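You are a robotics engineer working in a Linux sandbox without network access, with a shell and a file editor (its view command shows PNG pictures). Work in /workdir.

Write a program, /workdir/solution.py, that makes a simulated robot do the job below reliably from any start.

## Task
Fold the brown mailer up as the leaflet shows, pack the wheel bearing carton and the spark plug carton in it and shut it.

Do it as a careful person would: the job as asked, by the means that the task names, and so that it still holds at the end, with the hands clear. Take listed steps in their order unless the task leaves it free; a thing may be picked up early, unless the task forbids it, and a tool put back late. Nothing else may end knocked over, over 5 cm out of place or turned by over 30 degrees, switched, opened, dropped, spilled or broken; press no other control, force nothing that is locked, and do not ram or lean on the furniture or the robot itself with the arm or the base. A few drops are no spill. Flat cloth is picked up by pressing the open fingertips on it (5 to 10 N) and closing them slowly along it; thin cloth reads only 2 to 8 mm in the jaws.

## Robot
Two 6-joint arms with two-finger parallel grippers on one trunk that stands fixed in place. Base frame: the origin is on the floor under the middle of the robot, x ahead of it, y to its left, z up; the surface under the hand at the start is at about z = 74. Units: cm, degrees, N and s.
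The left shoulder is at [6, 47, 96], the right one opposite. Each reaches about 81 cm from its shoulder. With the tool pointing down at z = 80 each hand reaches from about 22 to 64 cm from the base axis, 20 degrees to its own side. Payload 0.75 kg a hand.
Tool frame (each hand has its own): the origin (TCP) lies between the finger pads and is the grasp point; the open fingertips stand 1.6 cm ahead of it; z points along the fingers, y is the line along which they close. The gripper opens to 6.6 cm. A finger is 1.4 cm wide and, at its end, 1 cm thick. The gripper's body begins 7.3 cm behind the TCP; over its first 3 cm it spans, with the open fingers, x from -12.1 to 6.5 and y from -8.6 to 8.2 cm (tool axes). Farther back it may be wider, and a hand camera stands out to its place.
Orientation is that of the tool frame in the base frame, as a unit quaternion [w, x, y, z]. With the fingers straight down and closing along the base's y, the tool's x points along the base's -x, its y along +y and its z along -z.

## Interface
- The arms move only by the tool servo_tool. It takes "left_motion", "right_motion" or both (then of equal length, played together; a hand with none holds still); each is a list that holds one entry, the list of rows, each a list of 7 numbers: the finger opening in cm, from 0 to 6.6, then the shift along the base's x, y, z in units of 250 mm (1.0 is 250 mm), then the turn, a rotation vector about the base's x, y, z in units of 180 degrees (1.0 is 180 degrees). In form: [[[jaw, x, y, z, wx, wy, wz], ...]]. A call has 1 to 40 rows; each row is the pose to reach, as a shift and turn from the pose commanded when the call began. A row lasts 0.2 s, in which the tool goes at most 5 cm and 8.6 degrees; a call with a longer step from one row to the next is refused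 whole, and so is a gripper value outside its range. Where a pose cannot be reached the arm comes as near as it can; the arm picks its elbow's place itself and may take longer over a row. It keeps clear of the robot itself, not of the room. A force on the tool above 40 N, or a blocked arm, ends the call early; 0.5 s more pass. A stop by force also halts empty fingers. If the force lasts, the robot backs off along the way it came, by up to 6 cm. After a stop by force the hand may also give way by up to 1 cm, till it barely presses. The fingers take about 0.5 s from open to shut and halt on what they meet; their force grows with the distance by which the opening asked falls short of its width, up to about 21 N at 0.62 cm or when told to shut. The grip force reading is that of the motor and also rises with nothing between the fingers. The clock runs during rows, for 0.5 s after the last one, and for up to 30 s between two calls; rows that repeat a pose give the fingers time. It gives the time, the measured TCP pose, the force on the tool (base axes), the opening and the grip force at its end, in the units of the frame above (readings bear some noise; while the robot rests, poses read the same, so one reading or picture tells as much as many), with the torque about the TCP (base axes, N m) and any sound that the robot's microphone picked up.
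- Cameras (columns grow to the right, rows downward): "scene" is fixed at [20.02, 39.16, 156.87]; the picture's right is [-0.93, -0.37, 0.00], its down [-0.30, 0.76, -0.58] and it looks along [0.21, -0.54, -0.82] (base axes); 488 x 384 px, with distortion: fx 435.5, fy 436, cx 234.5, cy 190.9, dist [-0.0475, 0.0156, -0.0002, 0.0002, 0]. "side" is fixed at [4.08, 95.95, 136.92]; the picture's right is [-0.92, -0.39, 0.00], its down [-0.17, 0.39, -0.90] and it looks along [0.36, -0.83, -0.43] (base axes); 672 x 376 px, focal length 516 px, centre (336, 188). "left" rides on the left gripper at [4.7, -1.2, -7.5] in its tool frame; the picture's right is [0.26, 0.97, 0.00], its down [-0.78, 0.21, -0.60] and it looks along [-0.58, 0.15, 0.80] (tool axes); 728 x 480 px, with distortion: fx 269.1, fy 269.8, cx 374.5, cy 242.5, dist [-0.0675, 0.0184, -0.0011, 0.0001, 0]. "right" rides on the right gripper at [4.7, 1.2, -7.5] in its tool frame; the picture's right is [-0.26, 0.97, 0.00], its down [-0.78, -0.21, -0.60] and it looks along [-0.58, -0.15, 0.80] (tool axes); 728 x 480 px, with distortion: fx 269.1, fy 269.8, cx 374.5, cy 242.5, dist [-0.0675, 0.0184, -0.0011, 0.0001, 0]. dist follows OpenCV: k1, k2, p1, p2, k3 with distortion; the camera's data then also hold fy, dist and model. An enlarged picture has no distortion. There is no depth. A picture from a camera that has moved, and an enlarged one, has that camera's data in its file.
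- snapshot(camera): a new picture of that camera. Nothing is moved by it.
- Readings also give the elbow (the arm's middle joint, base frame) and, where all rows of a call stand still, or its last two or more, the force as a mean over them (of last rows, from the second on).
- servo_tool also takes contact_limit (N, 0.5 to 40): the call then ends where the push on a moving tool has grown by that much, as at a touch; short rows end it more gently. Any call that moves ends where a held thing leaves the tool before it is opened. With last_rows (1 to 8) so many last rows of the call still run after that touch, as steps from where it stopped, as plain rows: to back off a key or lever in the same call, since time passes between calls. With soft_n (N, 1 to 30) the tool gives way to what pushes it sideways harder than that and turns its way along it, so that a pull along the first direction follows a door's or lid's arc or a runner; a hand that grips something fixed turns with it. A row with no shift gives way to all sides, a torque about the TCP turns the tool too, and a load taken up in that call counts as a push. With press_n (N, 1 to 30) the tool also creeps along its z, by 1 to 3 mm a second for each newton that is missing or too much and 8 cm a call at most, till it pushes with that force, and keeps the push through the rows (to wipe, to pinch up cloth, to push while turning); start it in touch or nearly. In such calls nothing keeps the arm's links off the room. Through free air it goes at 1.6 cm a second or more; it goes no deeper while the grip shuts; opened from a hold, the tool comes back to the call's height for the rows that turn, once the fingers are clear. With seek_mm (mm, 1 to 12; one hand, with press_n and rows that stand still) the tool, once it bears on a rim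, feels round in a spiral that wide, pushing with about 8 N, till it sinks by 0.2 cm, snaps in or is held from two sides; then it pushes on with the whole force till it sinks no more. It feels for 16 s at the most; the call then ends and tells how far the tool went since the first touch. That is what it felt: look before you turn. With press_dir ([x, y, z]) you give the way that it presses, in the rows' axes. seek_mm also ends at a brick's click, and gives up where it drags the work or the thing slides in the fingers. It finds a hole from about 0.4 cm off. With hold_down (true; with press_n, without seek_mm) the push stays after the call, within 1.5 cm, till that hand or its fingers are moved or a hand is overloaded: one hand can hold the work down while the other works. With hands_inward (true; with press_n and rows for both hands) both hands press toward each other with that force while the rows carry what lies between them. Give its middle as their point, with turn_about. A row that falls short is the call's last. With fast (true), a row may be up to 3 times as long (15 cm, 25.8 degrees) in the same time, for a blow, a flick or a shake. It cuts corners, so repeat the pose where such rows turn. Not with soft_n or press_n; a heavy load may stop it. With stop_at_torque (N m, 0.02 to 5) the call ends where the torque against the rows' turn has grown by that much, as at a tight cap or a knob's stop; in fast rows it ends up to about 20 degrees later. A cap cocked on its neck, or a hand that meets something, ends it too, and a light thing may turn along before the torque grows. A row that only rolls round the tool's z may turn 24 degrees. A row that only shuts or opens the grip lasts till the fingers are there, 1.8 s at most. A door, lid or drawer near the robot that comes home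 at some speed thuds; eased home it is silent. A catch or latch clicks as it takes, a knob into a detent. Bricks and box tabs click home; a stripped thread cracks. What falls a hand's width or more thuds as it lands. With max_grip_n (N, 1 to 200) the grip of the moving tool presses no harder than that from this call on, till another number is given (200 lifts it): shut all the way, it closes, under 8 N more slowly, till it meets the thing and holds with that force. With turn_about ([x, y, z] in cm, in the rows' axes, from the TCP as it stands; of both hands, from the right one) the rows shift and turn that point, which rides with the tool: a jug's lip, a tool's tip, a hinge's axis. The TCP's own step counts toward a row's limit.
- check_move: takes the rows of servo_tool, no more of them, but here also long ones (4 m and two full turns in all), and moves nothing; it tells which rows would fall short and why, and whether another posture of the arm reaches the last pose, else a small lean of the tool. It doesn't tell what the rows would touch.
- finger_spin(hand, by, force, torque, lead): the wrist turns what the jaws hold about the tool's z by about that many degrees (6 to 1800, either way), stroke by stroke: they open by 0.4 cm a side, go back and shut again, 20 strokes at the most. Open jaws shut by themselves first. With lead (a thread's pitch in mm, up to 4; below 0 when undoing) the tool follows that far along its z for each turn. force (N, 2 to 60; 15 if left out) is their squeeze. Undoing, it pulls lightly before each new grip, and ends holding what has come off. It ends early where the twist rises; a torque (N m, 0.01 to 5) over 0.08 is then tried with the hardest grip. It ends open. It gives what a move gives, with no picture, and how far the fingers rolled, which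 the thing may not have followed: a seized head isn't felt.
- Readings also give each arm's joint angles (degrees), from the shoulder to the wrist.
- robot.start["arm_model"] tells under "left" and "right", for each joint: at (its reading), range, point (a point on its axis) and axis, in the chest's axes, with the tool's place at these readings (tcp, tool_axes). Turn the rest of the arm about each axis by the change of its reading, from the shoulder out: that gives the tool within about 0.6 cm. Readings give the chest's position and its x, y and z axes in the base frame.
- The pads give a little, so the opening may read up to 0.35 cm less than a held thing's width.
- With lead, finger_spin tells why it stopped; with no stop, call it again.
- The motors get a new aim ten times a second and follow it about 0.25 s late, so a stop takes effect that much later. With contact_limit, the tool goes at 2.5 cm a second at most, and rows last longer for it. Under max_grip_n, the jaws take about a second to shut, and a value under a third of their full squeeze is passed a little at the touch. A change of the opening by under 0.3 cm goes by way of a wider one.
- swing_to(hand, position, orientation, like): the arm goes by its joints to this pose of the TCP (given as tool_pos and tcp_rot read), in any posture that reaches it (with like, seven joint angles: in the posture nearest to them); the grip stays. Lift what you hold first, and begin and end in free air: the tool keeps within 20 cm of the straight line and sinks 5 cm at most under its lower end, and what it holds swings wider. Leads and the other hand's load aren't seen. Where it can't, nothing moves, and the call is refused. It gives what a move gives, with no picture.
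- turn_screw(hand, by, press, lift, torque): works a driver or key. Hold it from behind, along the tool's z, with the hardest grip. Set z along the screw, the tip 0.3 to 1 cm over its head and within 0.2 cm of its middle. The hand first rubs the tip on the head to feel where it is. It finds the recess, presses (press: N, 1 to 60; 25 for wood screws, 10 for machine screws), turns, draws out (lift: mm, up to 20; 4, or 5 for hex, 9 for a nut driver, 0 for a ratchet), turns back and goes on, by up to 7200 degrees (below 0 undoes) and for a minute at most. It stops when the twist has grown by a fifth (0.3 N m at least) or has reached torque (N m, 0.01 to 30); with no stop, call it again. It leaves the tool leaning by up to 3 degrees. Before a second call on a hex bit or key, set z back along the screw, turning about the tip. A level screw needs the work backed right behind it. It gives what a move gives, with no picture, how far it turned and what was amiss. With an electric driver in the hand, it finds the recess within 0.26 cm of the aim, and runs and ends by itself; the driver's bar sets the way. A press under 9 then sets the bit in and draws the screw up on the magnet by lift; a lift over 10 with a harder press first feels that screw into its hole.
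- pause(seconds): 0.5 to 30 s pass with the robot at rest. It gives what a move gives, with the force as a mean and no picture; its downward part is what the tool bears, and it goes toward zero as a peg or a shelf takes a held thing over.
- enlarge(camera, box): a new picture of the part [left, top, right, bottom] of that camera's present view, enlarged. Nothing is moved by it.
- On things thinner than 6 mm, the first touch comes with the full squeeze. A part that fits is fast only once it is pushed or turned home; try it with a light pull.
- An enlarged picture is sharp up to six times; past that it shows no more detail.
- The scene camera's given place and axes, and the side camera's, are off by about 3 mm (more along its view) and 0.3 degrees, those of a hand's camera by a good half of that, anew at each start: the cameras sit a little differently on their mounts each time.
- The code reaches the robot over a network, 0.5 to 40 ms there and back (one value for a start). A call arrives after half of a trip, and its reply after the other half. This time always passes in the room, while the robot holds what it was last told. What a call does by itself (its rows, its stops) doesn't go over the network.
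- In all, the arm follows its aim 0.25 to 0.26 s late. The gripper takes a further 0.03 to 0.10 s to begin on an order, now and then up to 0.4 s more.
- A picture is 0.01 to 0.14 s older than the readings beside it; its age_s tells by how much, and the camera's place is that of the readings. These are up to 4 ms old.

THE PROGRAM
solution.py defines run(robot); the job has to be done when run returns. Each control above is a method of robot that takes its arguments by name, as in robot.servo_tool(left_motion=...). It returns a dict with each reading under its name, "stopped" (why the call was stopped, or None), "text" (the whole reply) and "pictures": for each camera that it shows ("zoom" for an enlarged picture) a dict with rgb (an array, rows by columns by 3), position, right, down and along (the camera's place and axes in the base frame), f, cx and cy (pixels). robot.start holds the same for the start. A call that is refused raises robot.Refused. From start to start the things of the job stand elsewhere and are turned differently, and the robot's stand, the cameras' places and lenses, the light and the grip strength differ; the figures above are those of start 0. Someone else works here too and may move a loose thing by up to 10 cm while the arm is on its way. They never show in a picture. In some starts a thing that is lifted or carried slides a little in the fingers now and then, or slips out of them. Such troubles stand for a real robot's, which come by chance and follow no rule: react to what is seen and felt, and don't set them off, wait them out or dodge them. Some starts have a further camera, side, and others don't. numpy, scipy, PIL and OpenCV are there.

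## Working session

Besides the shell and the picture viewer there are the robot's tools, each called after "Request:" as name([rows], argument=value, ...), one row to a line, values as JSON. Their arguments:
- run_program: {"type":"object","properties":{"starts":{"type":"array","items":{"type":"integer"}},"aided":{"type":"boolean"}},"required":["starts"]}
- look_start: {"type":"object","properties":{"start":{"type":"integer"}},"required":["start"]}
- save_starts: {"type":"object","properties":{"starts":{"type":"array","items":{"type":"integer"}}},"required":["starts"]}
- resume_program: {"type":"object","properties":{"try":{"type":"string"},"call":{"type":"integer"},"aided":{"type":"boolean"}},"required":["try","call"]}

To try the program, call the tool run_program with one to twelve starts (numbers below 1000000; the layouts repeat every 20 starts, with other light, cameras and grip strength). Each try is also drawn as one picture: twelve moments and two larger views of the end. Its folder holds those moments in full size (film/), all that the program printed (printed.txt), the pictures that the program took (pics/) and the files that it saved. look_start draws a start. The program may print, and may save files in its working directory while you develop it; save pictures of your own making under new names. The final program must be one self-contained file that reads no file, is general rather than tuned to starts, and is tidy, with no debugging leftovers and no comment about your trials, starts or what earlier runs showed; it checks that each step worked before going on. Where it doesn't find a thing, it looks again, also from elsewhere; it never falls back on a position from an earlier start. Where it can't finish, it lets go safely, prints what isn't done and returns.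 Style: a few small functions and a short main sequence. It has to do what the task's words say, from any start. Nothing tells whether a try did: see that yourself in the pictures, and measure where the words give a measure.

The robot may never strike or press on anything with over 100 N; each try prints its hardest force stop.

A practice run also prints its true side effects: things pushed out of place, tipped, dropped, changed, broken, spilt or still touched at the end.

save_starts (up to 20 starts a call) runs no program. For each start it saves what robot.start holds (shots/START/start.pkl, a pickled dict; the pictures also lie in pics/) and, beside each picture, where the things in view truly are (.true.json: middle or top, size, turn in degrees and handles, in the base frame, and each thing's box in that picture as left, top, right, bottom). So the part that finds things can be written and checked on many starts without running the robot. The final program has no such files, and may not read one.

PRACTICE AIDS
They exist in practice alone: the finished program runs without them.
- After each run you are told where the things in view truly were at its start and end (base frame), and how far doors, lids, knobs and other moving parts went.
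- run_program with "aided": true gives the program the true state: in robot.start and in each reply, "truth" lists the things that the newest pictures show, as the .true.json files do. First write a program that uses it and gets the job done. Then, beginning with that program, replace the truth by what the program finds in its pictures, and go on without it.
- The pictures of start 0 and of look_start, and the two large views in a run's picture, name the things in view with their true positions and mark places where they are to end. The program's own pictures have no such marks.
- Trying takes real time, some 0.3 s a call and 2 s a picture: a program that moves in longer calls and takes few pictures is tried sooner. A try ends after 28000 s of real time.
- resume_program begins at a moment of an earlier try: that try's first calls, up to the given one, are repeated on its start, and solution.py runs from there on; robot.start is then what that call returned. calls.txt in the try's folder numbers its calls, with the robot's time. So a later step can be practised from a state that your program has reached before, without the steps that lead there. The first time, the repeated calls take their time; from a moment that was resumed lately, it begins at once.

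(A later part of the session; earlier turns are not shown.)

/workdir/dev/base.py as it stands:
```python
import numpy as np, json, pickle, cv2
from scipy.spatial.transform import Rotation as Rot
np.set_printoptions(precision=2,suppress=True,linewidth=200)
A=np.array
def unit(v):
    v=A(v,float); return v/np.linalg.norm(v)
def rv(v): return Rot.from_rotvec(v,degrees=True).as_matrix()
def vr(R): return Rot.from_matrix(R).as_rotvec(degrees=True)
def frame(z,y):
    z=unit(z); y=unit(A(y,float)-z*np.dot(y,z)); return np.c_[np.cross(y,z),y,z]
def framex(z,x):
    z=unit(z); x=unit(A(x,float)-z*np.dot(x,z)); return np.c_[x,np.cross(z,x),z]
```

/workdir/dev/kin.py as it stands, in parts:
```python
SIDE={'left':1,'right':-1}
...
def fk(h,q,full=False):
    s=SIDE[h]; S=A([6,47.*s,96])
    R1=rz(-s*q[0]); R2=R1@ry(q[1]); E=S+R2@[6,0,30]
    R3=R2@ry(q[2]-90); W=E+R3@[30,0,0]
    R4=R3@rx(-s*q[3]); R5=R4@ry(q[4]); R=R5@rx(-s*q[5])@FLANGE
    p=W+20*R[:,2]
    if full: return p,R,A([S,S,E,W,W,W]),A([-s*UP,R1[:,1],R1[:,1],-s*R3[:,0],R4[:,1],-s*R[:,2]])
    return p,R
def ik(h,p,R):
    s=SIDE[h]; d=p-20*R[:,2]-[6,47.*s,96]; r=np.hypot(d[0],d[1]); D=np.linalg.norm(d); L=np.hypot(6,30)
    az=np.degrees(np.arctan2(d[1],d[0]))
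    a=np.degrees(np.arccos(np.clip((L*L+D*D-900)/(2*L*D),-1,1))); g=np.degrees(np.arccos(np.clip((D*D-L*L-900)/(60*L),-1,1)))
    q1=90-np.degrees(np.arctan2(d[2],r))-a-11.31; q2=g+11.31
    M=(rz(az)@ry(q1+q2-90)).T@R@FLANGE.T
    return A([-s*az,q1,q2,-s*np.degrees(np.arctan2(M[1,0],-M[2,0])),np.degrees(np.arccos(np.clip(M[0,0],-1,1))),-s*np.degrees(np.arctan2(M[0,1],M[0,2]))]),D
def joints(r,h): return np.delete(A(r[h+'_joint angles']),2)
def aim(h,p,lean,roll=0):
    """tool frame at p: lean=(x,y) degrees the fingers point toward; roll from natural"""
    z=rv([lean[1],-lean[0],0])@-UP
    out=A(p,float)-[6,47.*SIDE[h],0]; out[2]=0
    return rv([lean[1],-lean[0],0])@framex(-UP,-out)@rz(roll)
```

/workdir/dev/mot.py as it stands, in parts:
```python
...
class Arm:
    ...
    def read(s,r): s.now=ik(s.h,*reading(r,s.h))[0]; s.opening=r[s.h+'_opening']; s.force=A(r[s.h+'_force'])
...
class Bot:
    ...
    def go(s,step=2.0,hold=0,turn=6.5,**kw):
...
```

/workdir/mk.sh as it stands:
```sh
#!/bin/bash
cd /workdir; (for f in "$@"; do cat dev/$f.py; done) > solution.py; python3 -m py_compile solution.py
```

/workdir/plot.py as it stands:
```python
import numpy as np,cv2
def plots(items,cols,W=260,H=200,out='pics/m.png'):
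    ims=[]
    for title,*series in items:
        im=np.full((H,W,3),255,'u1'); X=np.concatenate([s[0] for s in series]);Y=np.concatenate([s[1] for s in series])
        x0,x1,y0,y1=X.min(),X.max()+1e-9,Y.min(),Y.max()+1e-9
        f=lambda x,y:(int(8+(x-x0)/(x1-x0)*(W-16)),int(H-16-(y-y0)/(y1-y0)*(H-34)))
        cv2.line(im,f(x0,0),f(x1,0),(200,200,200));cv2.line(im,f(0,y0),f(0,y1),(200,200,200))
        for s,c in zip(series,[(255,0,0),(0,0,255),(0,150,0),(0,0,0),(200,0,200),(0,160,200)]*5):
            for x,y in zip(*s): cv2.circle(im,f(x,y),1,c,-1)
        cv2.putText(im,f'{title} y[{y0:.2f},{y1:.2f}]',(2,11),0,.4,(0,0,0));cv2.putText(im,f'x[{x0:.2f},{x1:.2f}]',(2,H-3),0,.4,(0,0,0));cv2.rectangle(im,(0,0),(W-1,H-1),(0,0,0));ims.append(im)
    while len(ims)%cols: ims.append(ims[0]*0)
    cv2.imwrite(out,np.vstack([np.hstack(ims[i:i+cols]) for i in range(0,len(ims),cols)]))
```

View /workdir/pics/m.png

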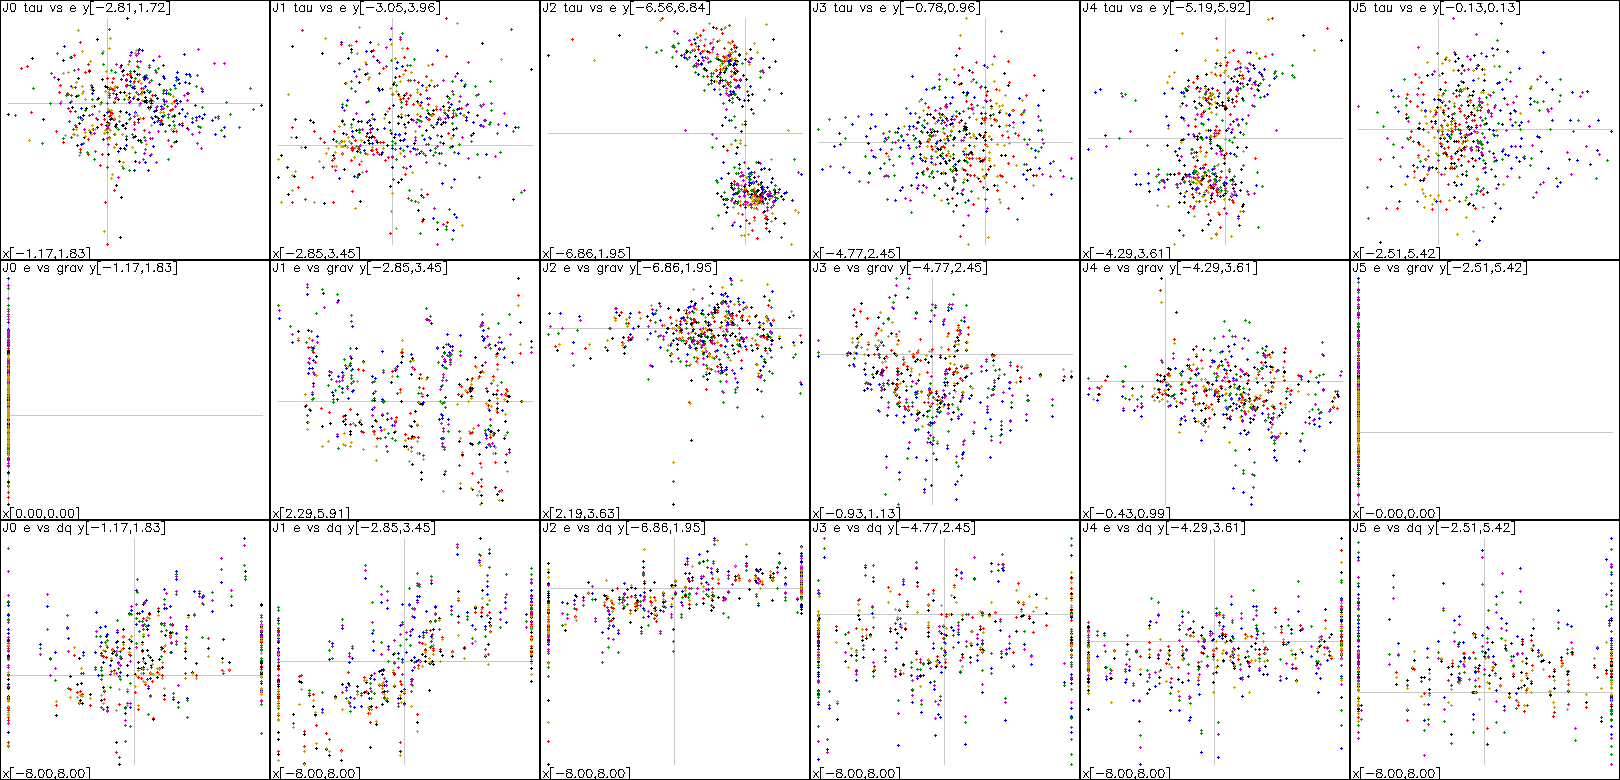

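```bash
cd /workdir && cat > t.py <<'E'
exec(open('dev/base.py').read());exec(open('dev/kin.py').read())
from plot import plots
D={}
for s in (18,4,29):
  L=pickle.load(open(f'runs/013_start{s}/log.pkl','rb'))
  for h in SIDE:
    R=[]
    for hh,k,qc,q,F,T,st in L:
        if hh!=h: continue
        p,Q=fk(h,q); pc,Qc=fk(h,qc)
        R.append((qc-q,np.r_[pc-p,vr(Qc@Q.T)],q,np.r_[F,T],k))
    D[s,h]=[A(x) for x in zip(*R)]
it=[]
for h in SIDE:
  for k in (0,1):
    for j in range(6): it.append((f'{h} {"qc"[k]}{j}',*[(np.arange(88),d[k][:,j]) for (s,hh),d in D.items() if hh==h]))
plots(it,6,W=270,H=200)
for i in range(4,24): print(D[18,'left'][4][i],D[18,'left'][2][i].round(),D[18,'left'][0][i],D[4,'left'][0][i],D[18,'left'][3][i])
E
python3 t.py
```

```text
0 [ 27.   8. 115.  -7.  52. -10.] [ 0.46 -0.2   0.57 -2.06 -1.29  2.  ] [ 0.05 -0.82  0.19 -1.58 -0.15  1.36] [11.7  -6.2  -4.8  -0.1  -0.3  -0.05]
1 [ 29.   8. 112.  -9.  57. -10.] [ 0.89  0.72 -0.24 -2.05 -1.32  2.  ] [ 0.6   0.05 -0.72 -1.75 -0.12  1.44] [-5.1   3.7  -3.5  -0.25 -0.23  0.  ]
1 [ 27.   8. 107.  -4.  61. -15.] [ 0.65  1.41 -0.2  -1.59 -1.39  1.72] [ 0.52  0.87 -0.46 -1.29 -0.63  1.3 ] [-11.4    5.7   -2.5   -0.08  -0.31  -0.04]
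1 [ 27.   7. 111.  -2.  57. -16.] [ 0.82 -0.71  0.97 -1.85 -2.09  2.3 ] [ 0.82 -1.02  0.68 -1.81 -1.49  1.89] [12.7  -6.2  -0.6   0.17  0.23 -0.03]
0 [ 66.  19.  93. -24.  60.  22.] [ 0.48  1.47 -0.61 -1.67 -0.4   1.84] [ 0.72  1.08 -0.88 -1.53  0.45  1.72] [-4.7  12.8  -1.4  -0.28  0.02 -0.06]
1 [ 68.  19.  93. -29.  60.  22.] [ 0.67  0.43  0.26 -2.11 -0.42  2.42] [ 0.57  0.02 -0.26 -1.45  0.11  1.46] [ 3.8  -8.7   1.5   0.27  0.19  0.16]
1 [ 68.  22.  87. -28.  64.  22.] [ 0.32  1.36 -0.58 -1.45 -0.04  1.75] [ 0.26  1.28 -1.03 -1.31  0.56  1.38] [-5.6  14.6  -1.9  -0.3  -0.17 -0.16]
1 [ 70.  24.  87. -36.  65.  27.] [ 0.56  1.53 -0.15 -1.99  0.17  2.3 ] [ 0.41  1.15 -0.38 -1.62  0.64  1.4 ] [-1.2   3.2   1.8  -0.31  0.05 -0.19]
0 [  9.  -0. 121.  25.  44.  -7.] [ 0.34  0.65  0.2  -0.96 -0.78  0.72] [ 0.02  0.57 -0.34 -0.65 -0.1   0.55] [ 6.5  -1.9  -0.7   0.1  -0.29  0.09]
1 [  9.  -0. 119.  25.  48.  -7.] [ 0.68  0.23 -0.54 -1.08 -1.15  0.7 ] [ 0.42  0.1  -0.52 -0.92 -0.68  0.22] [-1.4   0.   -7.3   0.05 -0.3   0.12]
1 [ 13.  -0. 117.  20.  48.  -9.] [ 1.04  0.07 -0.28 -1.79 -1.86  1.2 ] [ 0.5  -0.01 -0.51 -1.13 -0.93  0.46] [-2.8   1.4  -4.6  -0.05  0.3  -0.11]
1 [ 15.   6. 111.  18.  43.  -9.] [ 0.89  1.31 -0.39 -1.96 -1.67  1.51] [ 0.67  1.12 -0.7  -1.53 -1.27  1.24] [-11.1    4.4   -0.2   -0.02   0.3   -0.01]
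0 [ 46.  12. 105.   0.  38. -12.] [ 0.93  1.39 -0.49 -2.86 -1.32  2.52] [ 0.77  0.96 -0.81 -2.65 -0.46  2.12] [-8.6   9.7  -1.2  -0.19 -0.07  0.04]
1 [ 46.  12. 106.   2.  37. -13.] [ 0.44  1.    0.36 -2.49 -1.52  2.68] [ 0.28  0.46  0.17 -1.79 -0.99  1.74] [ 2.2  -3.9   5.2   0.3   0.22 -0.02]
1 [ 46.  15. 106.   1.  31.  -8.] [ 0.83  1.53  0.09 -4.17 -1.44  4.66] [ 0.59  1.32 -0.27 -2.76 -1.05  3.01] [ 1.4  -1.5   4.8   0.18  0.25  0.02]
1 [ 46.  17. 110.   4.  27.  -9.] [ 0.85  1.52  0.14 -3.38 -1.57  3.81] [ 0.71  1.34  0.13 -2.69 -1.08  2.88] [ 1.5  -2.6   5.8   0.29  0.25 -0.07]
0 [ 20. -10. 135.   1.  38. -18.] [ 0.94  0.17  0.88 -2.82 -1.95  3.15] [ 0.74 -0.01  0.63 -2.57 -1.29  2.9 ] [ 9.2  -5.5  -4.   -0.07 -0.33  0.01]
1 [ 27. -10. 132.  -6.  44.  -7.] [ 1.38  0.73  0.16 -2.99 -1.79  3.57] [ 1.32  0.45 -0.47 -2.47 -0.72  3.08] [-2.1   2.7  -6.6  -0.2  -0.24 -0.03]
1 [ 17. -19. 138.   1.  43. -20.] [ 0.79  0.2   1.33 -2.18 -2.66  2.43] [ 0.99  0.06  0.99 -2.25 -2.17  2.56] [10.8  -4.7  -1.5   0.02 -0.16 -0.01]
1 [ 23. -24. 140. -10.  40.  -9.] [ 1.83  0.5   1.42 -4.64 -2.4   5.42] [ 1.46  0.09  1.08 -3.58 -1.83  3.81] [10.8  -3.6   1.1   0.12  0.36  0.03]
```

View /workdir/pics/m.png

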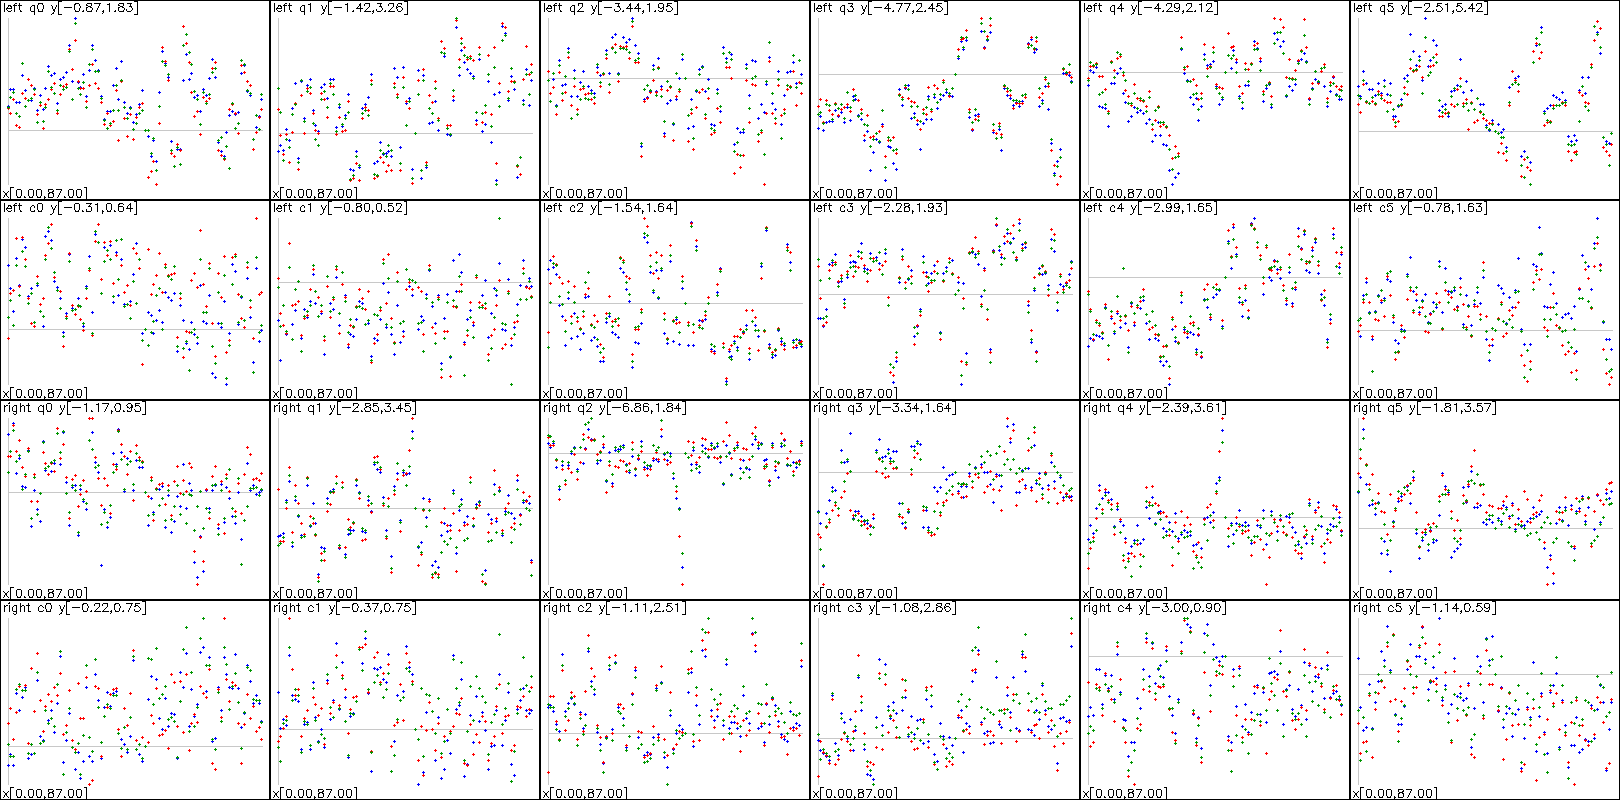

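```bash
cd /workdir && cat > t.py <<'E'
exec(open('dev/base.py').read());exec(open('dev/kin.py').read())
from plot import plots
D={}
for s in (18,4,29):
  L=pickle.load(open(f'runs/013_start{s}/log.pkl','rb'))
  for h in SIDE:
    R=[]
    for hh,k,qc,q,F,T,st in L:
        if hh!=h: continue
        p,Q,O,Ax=fk(h,q,True)
        t1=A([a@(np.cross((p-o)/100,F)) for o,a in zip(O,Ax)]); t2=A([a@(np.cross((O[3]-o)/100,F)) for o,a in zip(O,Ax)]); t3=Ax@T
        R.append((qc,q,np.r_[t1[:3],t3[3:]],np.r_[t2[:3],t3[:3]],qc-q,k))
    D[s,h]=[A(x) for x in zip(*R)]
it=[]
for k in (2,3):
    for j in range(6): it.append((f'{k} {j}',*[(np.clip(np.diff(d[1][:,j]),-3,3),d[k][1:,j]) for d in D.values()]))
for j in range(6): it.append((f'de vs dtau {j}',*[(np.diff(d[2][:,j])[d[5][1:]==1],np.diff(d[4][:,j])[d[5][1:]==1]) for d in D.values()]))
plots(it,6,W=270,H=230)
E
python3 t.py; sed -n 1,12p runs/013_start18/calls.txt | cut -c1-400; ls runs/013_start18
```

```text
1 2.2 s servo_tool
2 3.1 s servo_tool
3 4.7 s servo_tool
4 5.7 s servo_tool
5 7.4 s servo_tool
6 8.3 s servo_tool
7 9.8 s servo_tool
8 10.6 s servo_tool
9 13.2 s servo_tool
10 14.5 s servo_tool
11 16.1 s servo_tool
12 17.0 s servo_tool
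calls.txt
film
film.png
log.pkl
pics
printed.txt
solution.py
```

View /workdir/pics/m.png

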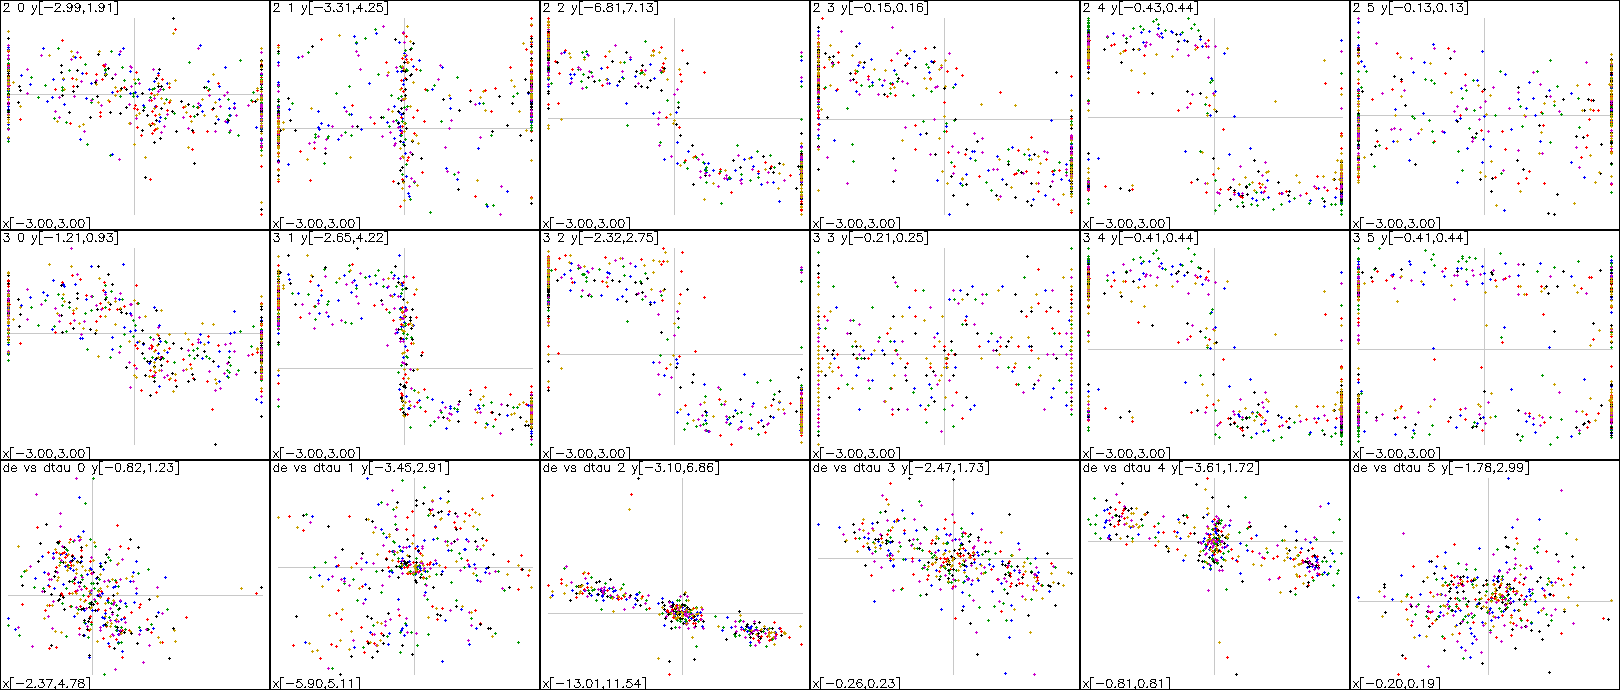

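```bash
cd /workdir && cat > t.py <<'E'
exec(open('dev/base.py').read());exec(open('dev/kin.py').read())
from plot import plots
it=[]
for s in (18,4,29):
  L=pickle.load(open(f'runs/013_start{s}/log.pkl','rb'))
  for h in SIDE:
    X=[];Y=[];JJ=[]
    for i,(hh,k,qc,q,F,T,st) in enumerate([l for l in L if l[0]==h]):
        p,Q,O,Ax=fk(h,q,True); J=np.r_[np.cross(Ax,p-O).T*np.pi/180,Ax.T]; Ji=np.linalg.inv(J)
        tau=A([a@(np.cross((O[3]-o)/100,F)+T) for o,a in zip(O,Ax)])
        G=A([[a@np.cross((c-o)/100,[0,0,-9.81]) for o,a in zip(O,Ax)] for c in (O[3],O[3]+10*Q[:,2],O[3]+10*Q[:,0])])
        g=np.zeros((6,7)); g[1,0]=G[0,1];g[2,1]=G[0,2];g[3,2]=G[1,3];g[4,3]=G[1,4];g[3,4]=G[2,3];g[4,5]=G[2,4];g[5,6]=G[2,5]
        if 39<i<44: continue
        X.append(np.c_[np.diag(tau),g,Ji*(i<42),Ji*(i>42)]); Y.append(qc-q); JJ.append(J)
    X=A(X);Y=A(Y); w=np.linalg.lstsq(X.reshape(-1,25),Y.ravel(),rcond=None)[0]; r=Y-X@w
    print(s,h,w[:6],w[6:13],w[13:19],w[19:],r.std(0))
    rc=np.einsum('nij,nj->ni',A(JJ),r)
    if s==18:
      for j in range(6): it.append((f'{h} q{j}',(np.arange(len(r)),r[:,j])))
      for j in range(6): it.append((f'{h} c{j}',(np.arange(len(r)),rc[:,j])))
plots(it,6,W=270,H=150)
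E
python3 t.py
```

```text
18 left [-0.39 -0.46 -0.32 -3.06 -0.7   0.02] [-0.2  -0.11 -2.22 -1.61 -2.04 -0.34  3.59] [ 0.09  0.02 -1.19  1.17 -0.19  0.68] [-0.14  0.07 -1.4   1.45  1.44  0.66] [0.38 0.3  0.44 0.61 0.71 0.76]
18 right [-0.45 -0.51 -0.34 -0.97 -0.99 -1.39] [-0.17 -0.14 -0.76 -0.48 -1.38 -0.54  2.25] [ 0.12 -0.1  -0.61 -0.45  0.06 -0.45] [ 0.15 -0.02 -0.51 -0.14  0.17 -0.29] [0.39 0.4  0.74 0.36 0.55 0.63]
4 left [-0.6  -0.45 -0.33 -2.83 -0.64  0.4 ] [-0.22  0.09 -2.36 -1.99 -2.35 -0.23  4.52] [ 0.26 -0.1  -0.6   0.84 -0.29  0.39] [ 0.17 -0.14 -1.06  1.28  1.31  0.4 ] [0.48 0.41 0.48 0.62 0.66 0.79]
4 right [-0.57 -0.48 -0.31 -1.68 -1.02 -1.54] [-0.19 -0.08 -0.25 -1.2  -1.03 -0.43  1.77] [ 0.17 -0.16 -0.57 -0.68  0.03 -0.74] [ 0.21  0.04 -0.39 -0.04 -0.1  -0.42] [0.35 0.57 1.07 0.37 0.83 0.57]
29 left [-0.62 -0.46 -0.32 -2.01 -0.73 -1.87] [-0.21 -0.04 -2.58 -1.69 -2.14 -0.23  4.11] [ 0.12 -0.   -0.85  0.98 -0.07  0.53] [-0.07 -0.05 -1.28  1.3   1.48  0.44] [0.43 0.38 0.45 0.68 0.65 0.82]
29 right [-0.29 -0.5  -0.32 -2.52 -1.16  0.29] [-0.18 -0.14  0.   -0.47 -0.89 -0.38  1.  ] [ 0.07 -0.2  -0.8  -0.6   0.1  -0.62] [ 0.17  0.09 -0.23  0.18 -0.13 -0.14] [0.34 0.42 0.72 0.44 0.64 0.57]
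```

View /workdir/pics/m.png

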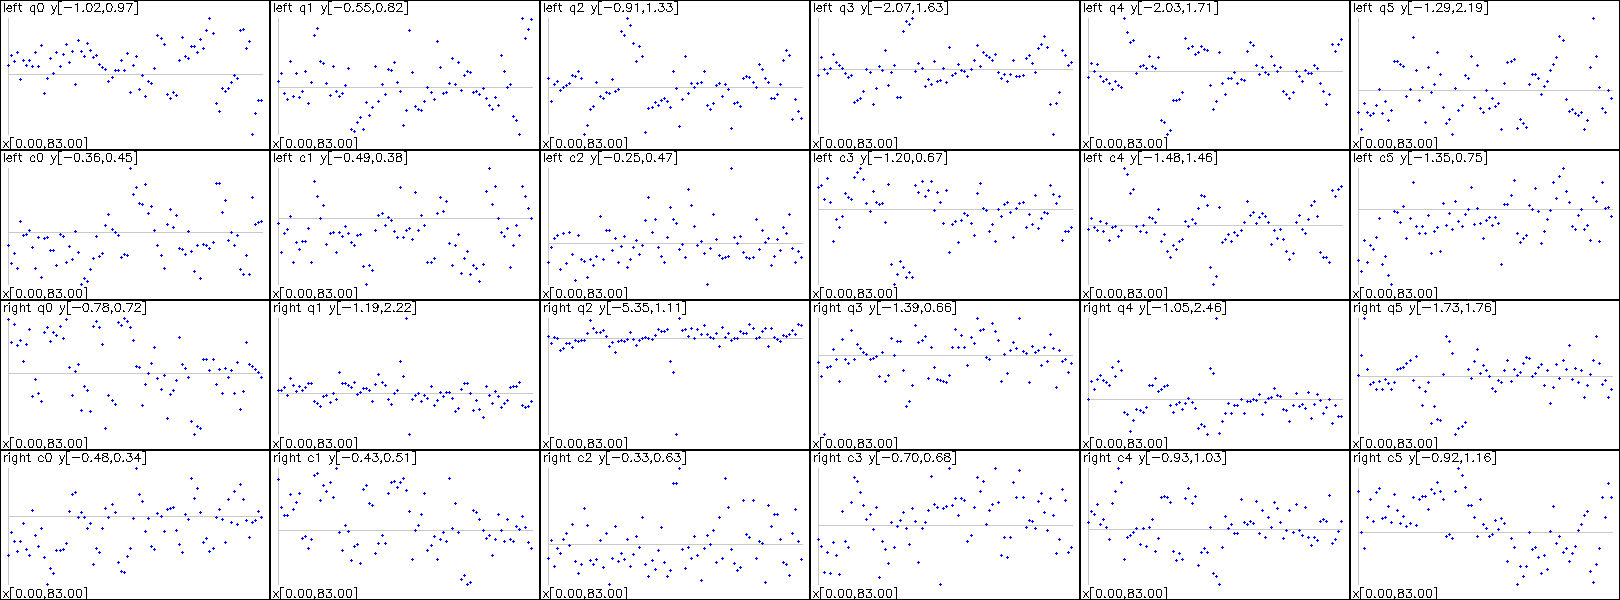

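```bash
cd /workdir && cat > dev/e7.py <<'E'
def run(robot):
    b=Bot(robot); log=[]
    def to(qs,n=1):
        args={}
        for h,q in qs.items():
            a=b.arm[h]; p,R=fk(h,q); args[h+'_motion']=[[[0,*((p-a.cmd[0])/25).tolist(),*(vr(R@a.cmd[1].T)/180).tolist()]]*n]; a.cmd=(p,R)
        r=robot.servo_tool(**args)
        for h,a in b.arm.items(): a.read(r); log.append((h,j,qs[h].copy(),a.now.copy(),A(r[h+'_force']),A(r[h+'_torque']),joints(r,h)))
    P={'left':A([34,6,84.]),'right':A([42,-18,84.])}
    b.go(left=(P['left'],aim('left',P['left'],(5,-15),30),0),right=(P['right'],aim('right',P['right'],(0,0),-50),0))
    q0={h:ik(h,*a.cmd)[0] for h,a in b.arm.items()}
    j=-1
    for i in range(3): to(q0,3)
    for j,d in enumerate((.08,.35,.2,.2,.2,.2)):
        for k in [*range(1,7),*range(5,-7,-1),*range(-5,1)]:
            to({h:q+np.eye(6)[j]*d*k for h,q in q0.items()})
    pickle.dump(log,open('log.pkl','wb')); print('\n'*1500)
E
./mk.sh base kin vis mot x e7
```

```text
(no output)
```

Request:
run_program(starts=[18])

```text
start 18: the program ran to its end; ended at 113 s after 148 calls; force stops 0; side effects: none; picture: runs/014_start18/film.png
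truly, at the start (base frame, cm): brown mailer middle [33.3, -0.6, 74.1], turned -94.0 degrees; wheel bearing carton middle [47.2, -22.3, 74.8], turned 144.0 degrees; brown mailer inside top [33.7, -0.6, 74.2], turned -94.0 degrees; spark plug carton middle [37.2, -27.0, 75.0], turned 60.0 degrees; brown mailer back wall middle [40.8, -1.1, 74.1], turned to -0.0 degrees (shut 90.0, open 0.0); brown mailer left outer wall middle [34.0, 10.9, 74.1], turned to -0.0 degrees (shut 90.0, open 0.0); brown mailer left back ear middle [41.3, 9.2, 74.1], turned to 0.0 degrees (shut 90.0, open 0.0); brown mailer right inner wall middle [32.1, -18.4, 74.1], turned to -0.0 degrees (shut 90.0, open 0.0); brown mailer front wall middle [25.8, -0.1, 74.1], turned to 0.0 degrees (shut 90.0, open 0.0); brown mailer left wall top middle [34.2, 14.1, 74.1], turned to -0.0 degrees (shut 90.0, open 0.0); brown mailer left front ear middle [26.6, 10.2, 74.1], turned to -0.0 degrees (shut 90.0, open 0.0); brown mailer right wall top middle [32.3, -15.3, 74.1], turned to -0.0 degrees (shut 90.0, open 0.0); brown mailer right lid wing middle [47.6, -11.5, 74.1], turned to 0.0 degrees (shut 90.0, open 0.0); brown mailer left inner wall middle [34.4, 17.2, 74.1], turned to -0.0 degrees (shut 90.0, open 0.0); brown mailer lid middle [48.2, -1.6, 74.1], turned to -0.0 degrees (shut 90.0, open 0.0); brown mailer right back ear middle [39.9, -11.4, 74.1], turned to 0.0 degrees (shut 90.0, open 0.0)
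truly, at the end (base frame, cm): brown mailer middle [33.3, -0.6, 74.1], turned -94.0 degrees; wheel bearing carton middle [47.2, -22.3, 74.8], turned 144.0 degrees; brown mailer inside top [33.7, -0.6, 74.2], turned -94.0 degrees; spark plug carton middle [37.2, -27.0, 75.0], turned 60.0 degrees; brown mailer left outer wall middle [34.0, 10.9, 74.1], turned to -0.0 degrees (shut 90.0, open 0.0); brown mailer right back ear middle [39.9, -11.4, 74.1], turned to 0.0 degrees (shut 90.0, open 0.0); brown mailer left wall top middle [34.2, 14.1, 74.1], turned to -0.0 degrees (shut 90.0, open 0.0); brown mailer left front ear middle [26.6, 10.2, 74.1], turned to -0.0 degrees (shut 90.0, open 0.0); brown mailer right lid wing middle [47.6, -11.5, 74.1], turned to 0.0 degrees (shut 90.0, open 0.0); brown mailer left back ear middle [41.3, 9.2, 74.1], turned to 0.0 degrees (shut 90.0, open 0.0); brown mailer right wall top middle [32.3, -15.3, 74.1], turned to -0.0 degrees (shut 90.0, open 0.0); brown mailer right inner wall middle [32.1, -18.4, 74.1], turned to -0.0 degrees (shut 90.0, open 0.0); brown mailer front wall middle [25.8, -0.1, 74.1], turned to 0.0 degrees (shut 90.0, open 0.0); brown mailer right outer wall middle [32.5, -12.1, 74.1], turned to -0.0 degrees (shut 90.0, open 0.0); brown mailer left inner wall middle [34.4, 17.2, 74.1], turned to -0.0 degrees (shut 90.0, open 0.0); brown mailer back wall middle [40.8, -1.1, 74.1], turned to -0.0 degrees (shut 90.0, open 0.0)
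truly, parts that move: brown mailer back wall turns from 90 (shut) to 0 (open) degrees: -0 at the start, -0 to -0 on the way, -0 at the end; brown mailer left outer wall turns from 90 (shut) to 0 (open) degrees: -0 at the start, -0 to -0 on the way, -0 at the end; brown mailer left back ear turns from 90 (shut) to 0 (open) degrees: 0 at the start, 0 to 0 on the way, 0 at the end; brown mailer right inner wall turns from 90 (shut) to 0 (open) degrees: -0 at the start, -0 to -0 on the way, -0 at the end; brown mailer front wall turns from 90 (shut) to 0 (open) degrees: 0 at the start, 0 to 0 on the way, 0 at the end; brown mailer left wall top turns from 90 (shut) to 0 (open) degrees: -0 at the start, -0 to -0 on the way, -0 at the end; brown mailer left front ear turns from 90 (shut) to 0 (open) degrees: -0 at the start, -0 to -0 on the way, -0 at the end; brown mailer right wall top turns from 90 (shut) to 0 (open) degrees: -0 at the start, -0 to -0 on the way, -0 at the end
```

```bash
cd /workdir && cat > t.py <<'E'
exec(open('dev/base.py').read());exec(open('dev/kin.py').read())
from plot import plots
it=[]
L=pickle.load(open(f'runs/014_start18/log.pkl','rb'))
for h in SIDE:
    R=[]
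    for hh,j,qc,q,F,T,qj in L:
        if hh!=h: continue
        p,Q,O,Ax=fk(h,q,True); R.append((j,qc,q,A([a@(np.cross((O[3]-o)/100,F)+T) for o,a in zip(O,Ax)]),qj))
    J,qc,q,tau,qj=[A(x) for x in zip(*R)]; print(q[:3]-qc[:3],qc[0],(q-qj).mean(0),(q-qj).std(0))
    for j in range(6): k=J==j; it.append((f'{h} q{j}',(qc[k,j]-qc[0,j],q[k,j]-qc[0,j])))
    for j in range(6): k=J==j; it.append((f'{h} tau{j} vs e',(qc[k,j]-q[k,j],tau[k,j])))
    for j in range(6): it.append((f'{h} e{j} time',(np.arange(len(q)),qc[:,j]-q[:,j])))
plots(it,6,W=270,H=170)
E
python3 t.py
```

```text
[[-0.46 -1.05 -0.5   1.51  2.26 -1.46]
 [-0.48 -1.01 -0.51  1.54  2.34 -1.5 ]
 [-0.49 -1.   -0.47  1.55  2.3  -1.52]] [ 53.4   26.75  96.12   7.35  43.33 -36.83] [ 0.   -0.13  0.13  0.04 -0.02  0.01] [0.04 0.04 0.06 0.08 0.07 0.09]
[[-0.85 -0.52  0.45  1.24  0.97 -0.94]
 [-0.79 -0.53  0.43  1.13  0.88 -0.83]
 [-0.78 -0.55  0.44  1.14  0.77 -0.83]] [ 39.02  29.66  88.54   0.3   62.08 -50.3 ] [-0.   -0.12  0.12  0.04 -0.03  0.03] [0.04 0.04 0.06 0.06 0.07 0.07]
```

View /workdir/pics/m.png

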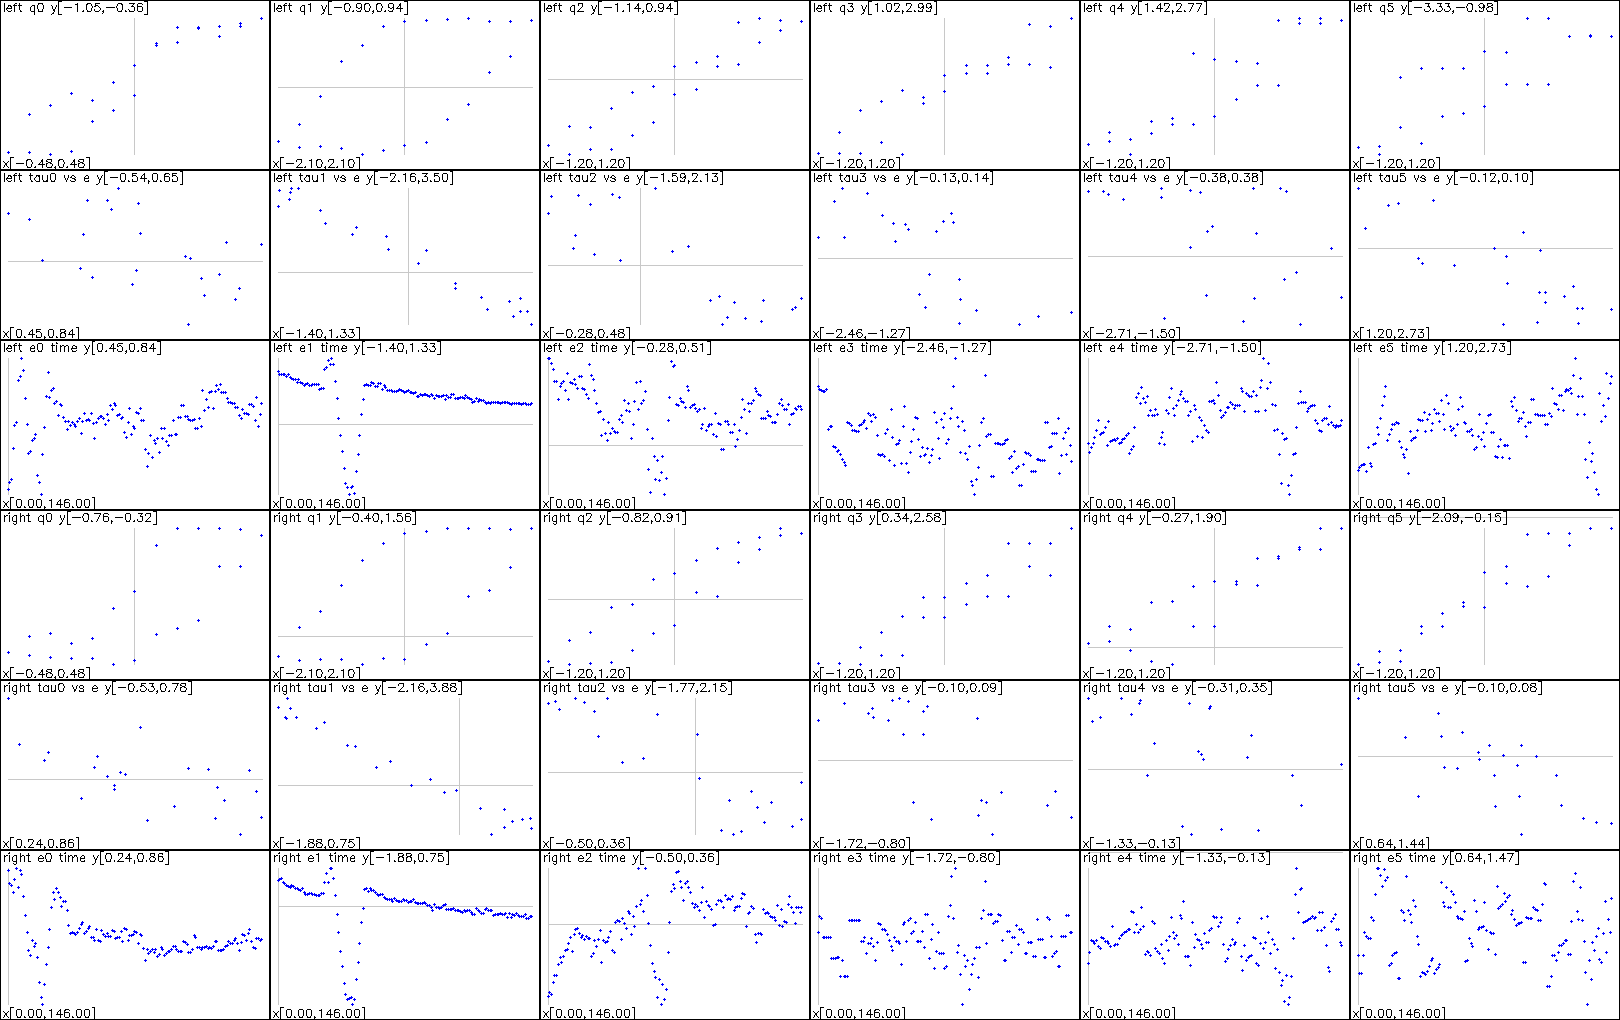

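```bash
cd /workdir && cat > t.py <<'E'
exec(open('dev/base.py').read());exec(open('dev/kin.py').read())
for s in (18,4,29):
  L=pickle.load(open(f'runs/013_start{s}/log.pkl','rb'))
  for h in SIDE:
    X=[];Y=[];JJ=[]; LL=[l for l in L if l[0]==h]
    for i,(hh,k,qc,q,F,T,st) in enumerate(LL):
        p,Q,O,Ax=fk(h,q,True); J=np.r_[np.cross(Ax,p-O).T*np.pi/180,Ax.T]; Ji=np.linalg.inv(J); B=np.eye(6); B[3:,3:]=Q
        tau=A([a@(np.cross((O[3]-o)/100,F)+T) for o,a in zip(O,Ax)])
        G=A([[a@np.cross((c-o)/100,[0,0,-9.81]) for o,a in zip(O,Ax)] for c in (O[3],O[3]+10*Q[:,2],O[3]+10*Q[:,0])])
        g=np.zeros((6,7)); g[1,0]=G[0,1];g[2,1]=G[0,2];g[3,2]=G[1,3];g[4,3]=G[1,4];g[3,4]=G[2,3];g[4,5]=G[2,4];g[5,6]=G[2,5]
        if 37<i<44 or i==0: continue
        sg=np.tanh((q-LL[i-1][3])/.3); tau[[0,3,5]]=-sg[[0,3,5]]
        X.append(np.c_[np.diag(tau),g,Ji@B*(i<42),Ji@B*(i>42)]); Y.append(qc-q); JJ.append(J)
    X=A(X);Y=A(Y); w=np.linalg.lstsq(X.reshape(-1,25),Y.ravel(),rcond=None)[0]; r=Y-X@w
    print(s,h,w[:6],w[6:13],w[13:19],w[19:],r.std(0),np.einsum('nij,nj->ni',A(JJ),r).std(0))
E
python3 t.py
```

```text
18 left [-0.17 -0.49 -0.31 -0.19 -0.82 -0.27] [-0.24 -0.08 -0.34  0.29 -0.01  0.17 -0.09] [ 0.09 -0.04 -1.29 -1.29  0.85 -0.13] [-0.09 -0.03 -1.39  0.03  2.1  -0.46] [0.17 0.2  0.23 0.3  0.3  0.27] [0.07 0.09 0.12 0.25 0.33 0.16]
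18 right [-0.24 -0.54 -0.35 -0.17 -1.17 -0.22] [-0.22 -0.17 -0.46 -0.41  0.11 -0.3  -0.04] [-0.11  0.02 -0.88  0.46  1.16 -0.09] [ 0.16 -0.18 -0.7   0.19  0.66  0.39] [0.13 0.35 0.7  0.23 0.39 0.26] [0.1  0.11 0.2  0.24 0.25 0.19]
4 left [-0.19 -0.47 -0.32 -0.15 -0.8  -0.17] [-0.26 -0.   -0.51 -0.22 -0.21  0.11  0.54] [ 0.14 -0.05 -0.88 -1.03  0.76  0.04] [ 0.07 -0.21 -1.22  0.19  2.1  -0.11] [0.24 0.34 0.34 0.3  0.36 0.36] [0.12 0.13 0.17 0.24 0.38 0.15]
4 right [-0.24 -0.52 -0.36 -0.16 -1.14 -0.24] [-0.27 -0.13 -0.41 -0.14  0.28 -0.25 -0.3 ] [ 0.06  0.08 -0.84  0.91  0.88 -0.02] [ 0.17 -0.2  -0.85  0.4   0.79  0.4 ] [0.17 0.46 0.89 0.28 0.51 0.27] [0.14 0.14 0.2  0.27 0.28 0.2 ]
29 left [-0.24 -0.49 -0.31 -0.25 -0.84 -0.33] [-0.26 -0.05 -0.21  0.01 -0.01  0.12  0.07] [ 0.09 -0.04 -1.   -1.04  0.81 -0.09] [-0.06 -0.15 -1.37  0.25  2.09 -0.23] [0.19 0.31 0.32 0.35 0.32 0.36] [0.09 0.12 0.14 0.27 0.34 0.18]
29 right [-0.21 -0.52 -0.34 -0.19 -1.14 -0.18] [-0.21 -0.11 -0.42 -0.48  0.04 -0.26  0.24] [-0.05  0.01 -0.93  0.71  0.95 -0.01] [ 0.24 -0.02 -0.31  0.19 -0.03  0.33] [0.15 0.36 0.61 0.21 0.37 0.25] [0.1  0.1  0.19 0.24 0.23 0.19]
```

```bash
cd /workdir && cat > t.py <<'E'
exec(open('dev/base.py').read());exec(open('dev/kin.py').read())
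for s in (18,4,29):
  L=pickle.load(open(f'runs/013_start{s}/log.pkl','rb'))
  for h in SIDE:
    R=[]; LL=[l for l in L if l[0]==h]
    for i,(hh,k,qc,q,F,T,st) in enumerate(LL):
        p,Q,O,Ax=fk(h,q,True)
        tau=A([a@(np.cross((O[3]-o)/100,F)+T) for o,a in zip(O,Ax)])
        if i and k: R.append((q-LL[i-1][3],tau,np.hypot(*(O[3]-O[0])[:2])))
    d,tau,r=[A(x) for x in zip(*R)]; o=f'{s} {h} '
    for j in (1,2,4):
      for sg in(-1,1):
        k=d[:,j]*sg>.3; w=np.polyfit(r[k]-48,tau[k,j],1); o+=f' | {j}{sg:+d} {w[1]:.2f} {w[0]:.3f} sd{np.std(np.polyval(w,r[k]-48)-tau[k,j]):.2f}'
    print(o)
E
python3 t.py
```

```text
18 left  | 1-1 3.31 0.048 sd0.17 | 1+1 -1.73 -0.023 sd0.20 | 2-1 1.52 -0.019 sd0.33 | 2+1 -1.28 0.007 sd0.18 | 4-1 0.31 -0.000 sd0.12 | 4+1 -0.30 0.002 sd0.08
18 right  | 1-1 3.12 0.051 sd0.23 | 1+1 -1.47 -0.019 sd0.60 | 2-1 1.44 -0.042 sd0.66 | 2+1 -1.20 0.028 sd0.51 | 4-1 0.25 -0.000 sd0.13 | 4+1 -0.26 0.001 sd0.12
4 left  | 1-1 3.54 0.065 sd0.25 | 1+1 -1.78 -0.024 sd0.19 | 2-1 1.52 -0.012 sd0.46 | 2+1 -1.11 0.014 sd0.19 | 4-1 0.37 -0.001 sd0.10 | 4+1 -0.34 0.002 sd0.04
4 right  | 1-1 3.39 0.045 sd0.24 | 1+1 -1.83 -0.025 sd0.62 | 2-1 1.06 -0.033 sd0.50 | 2+1 -0.95 0.017 sd0.48 | 4-1 0.28 -0.000 sd0.12 | 4+1 -0.31 0.001 sd0.04
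29 left  | 1-1 3.11 0.058 sd0.34 | 1+1 -1.76 -0.031 sd0.24 | 2-1 1.30 -0.035 sd0.70 | 2+1 -1.37 0.009 sd0.20 | 4-1 0.31 0.000 sd0.07 | 4+1 -0.28 0.001 sd0.07
29 right  | 1-1 3.43 0.052 sd0.28 | 1+1 -1.62 -0.012 sd0.33 | 2-1 1.44 -0.048 sd0.64 | 2+1 -1.33 0.018 sd0.20 | 4-1 0.27 -0.000 sd0.04 | 4+1 -0.20 0.001 sd0.15
```

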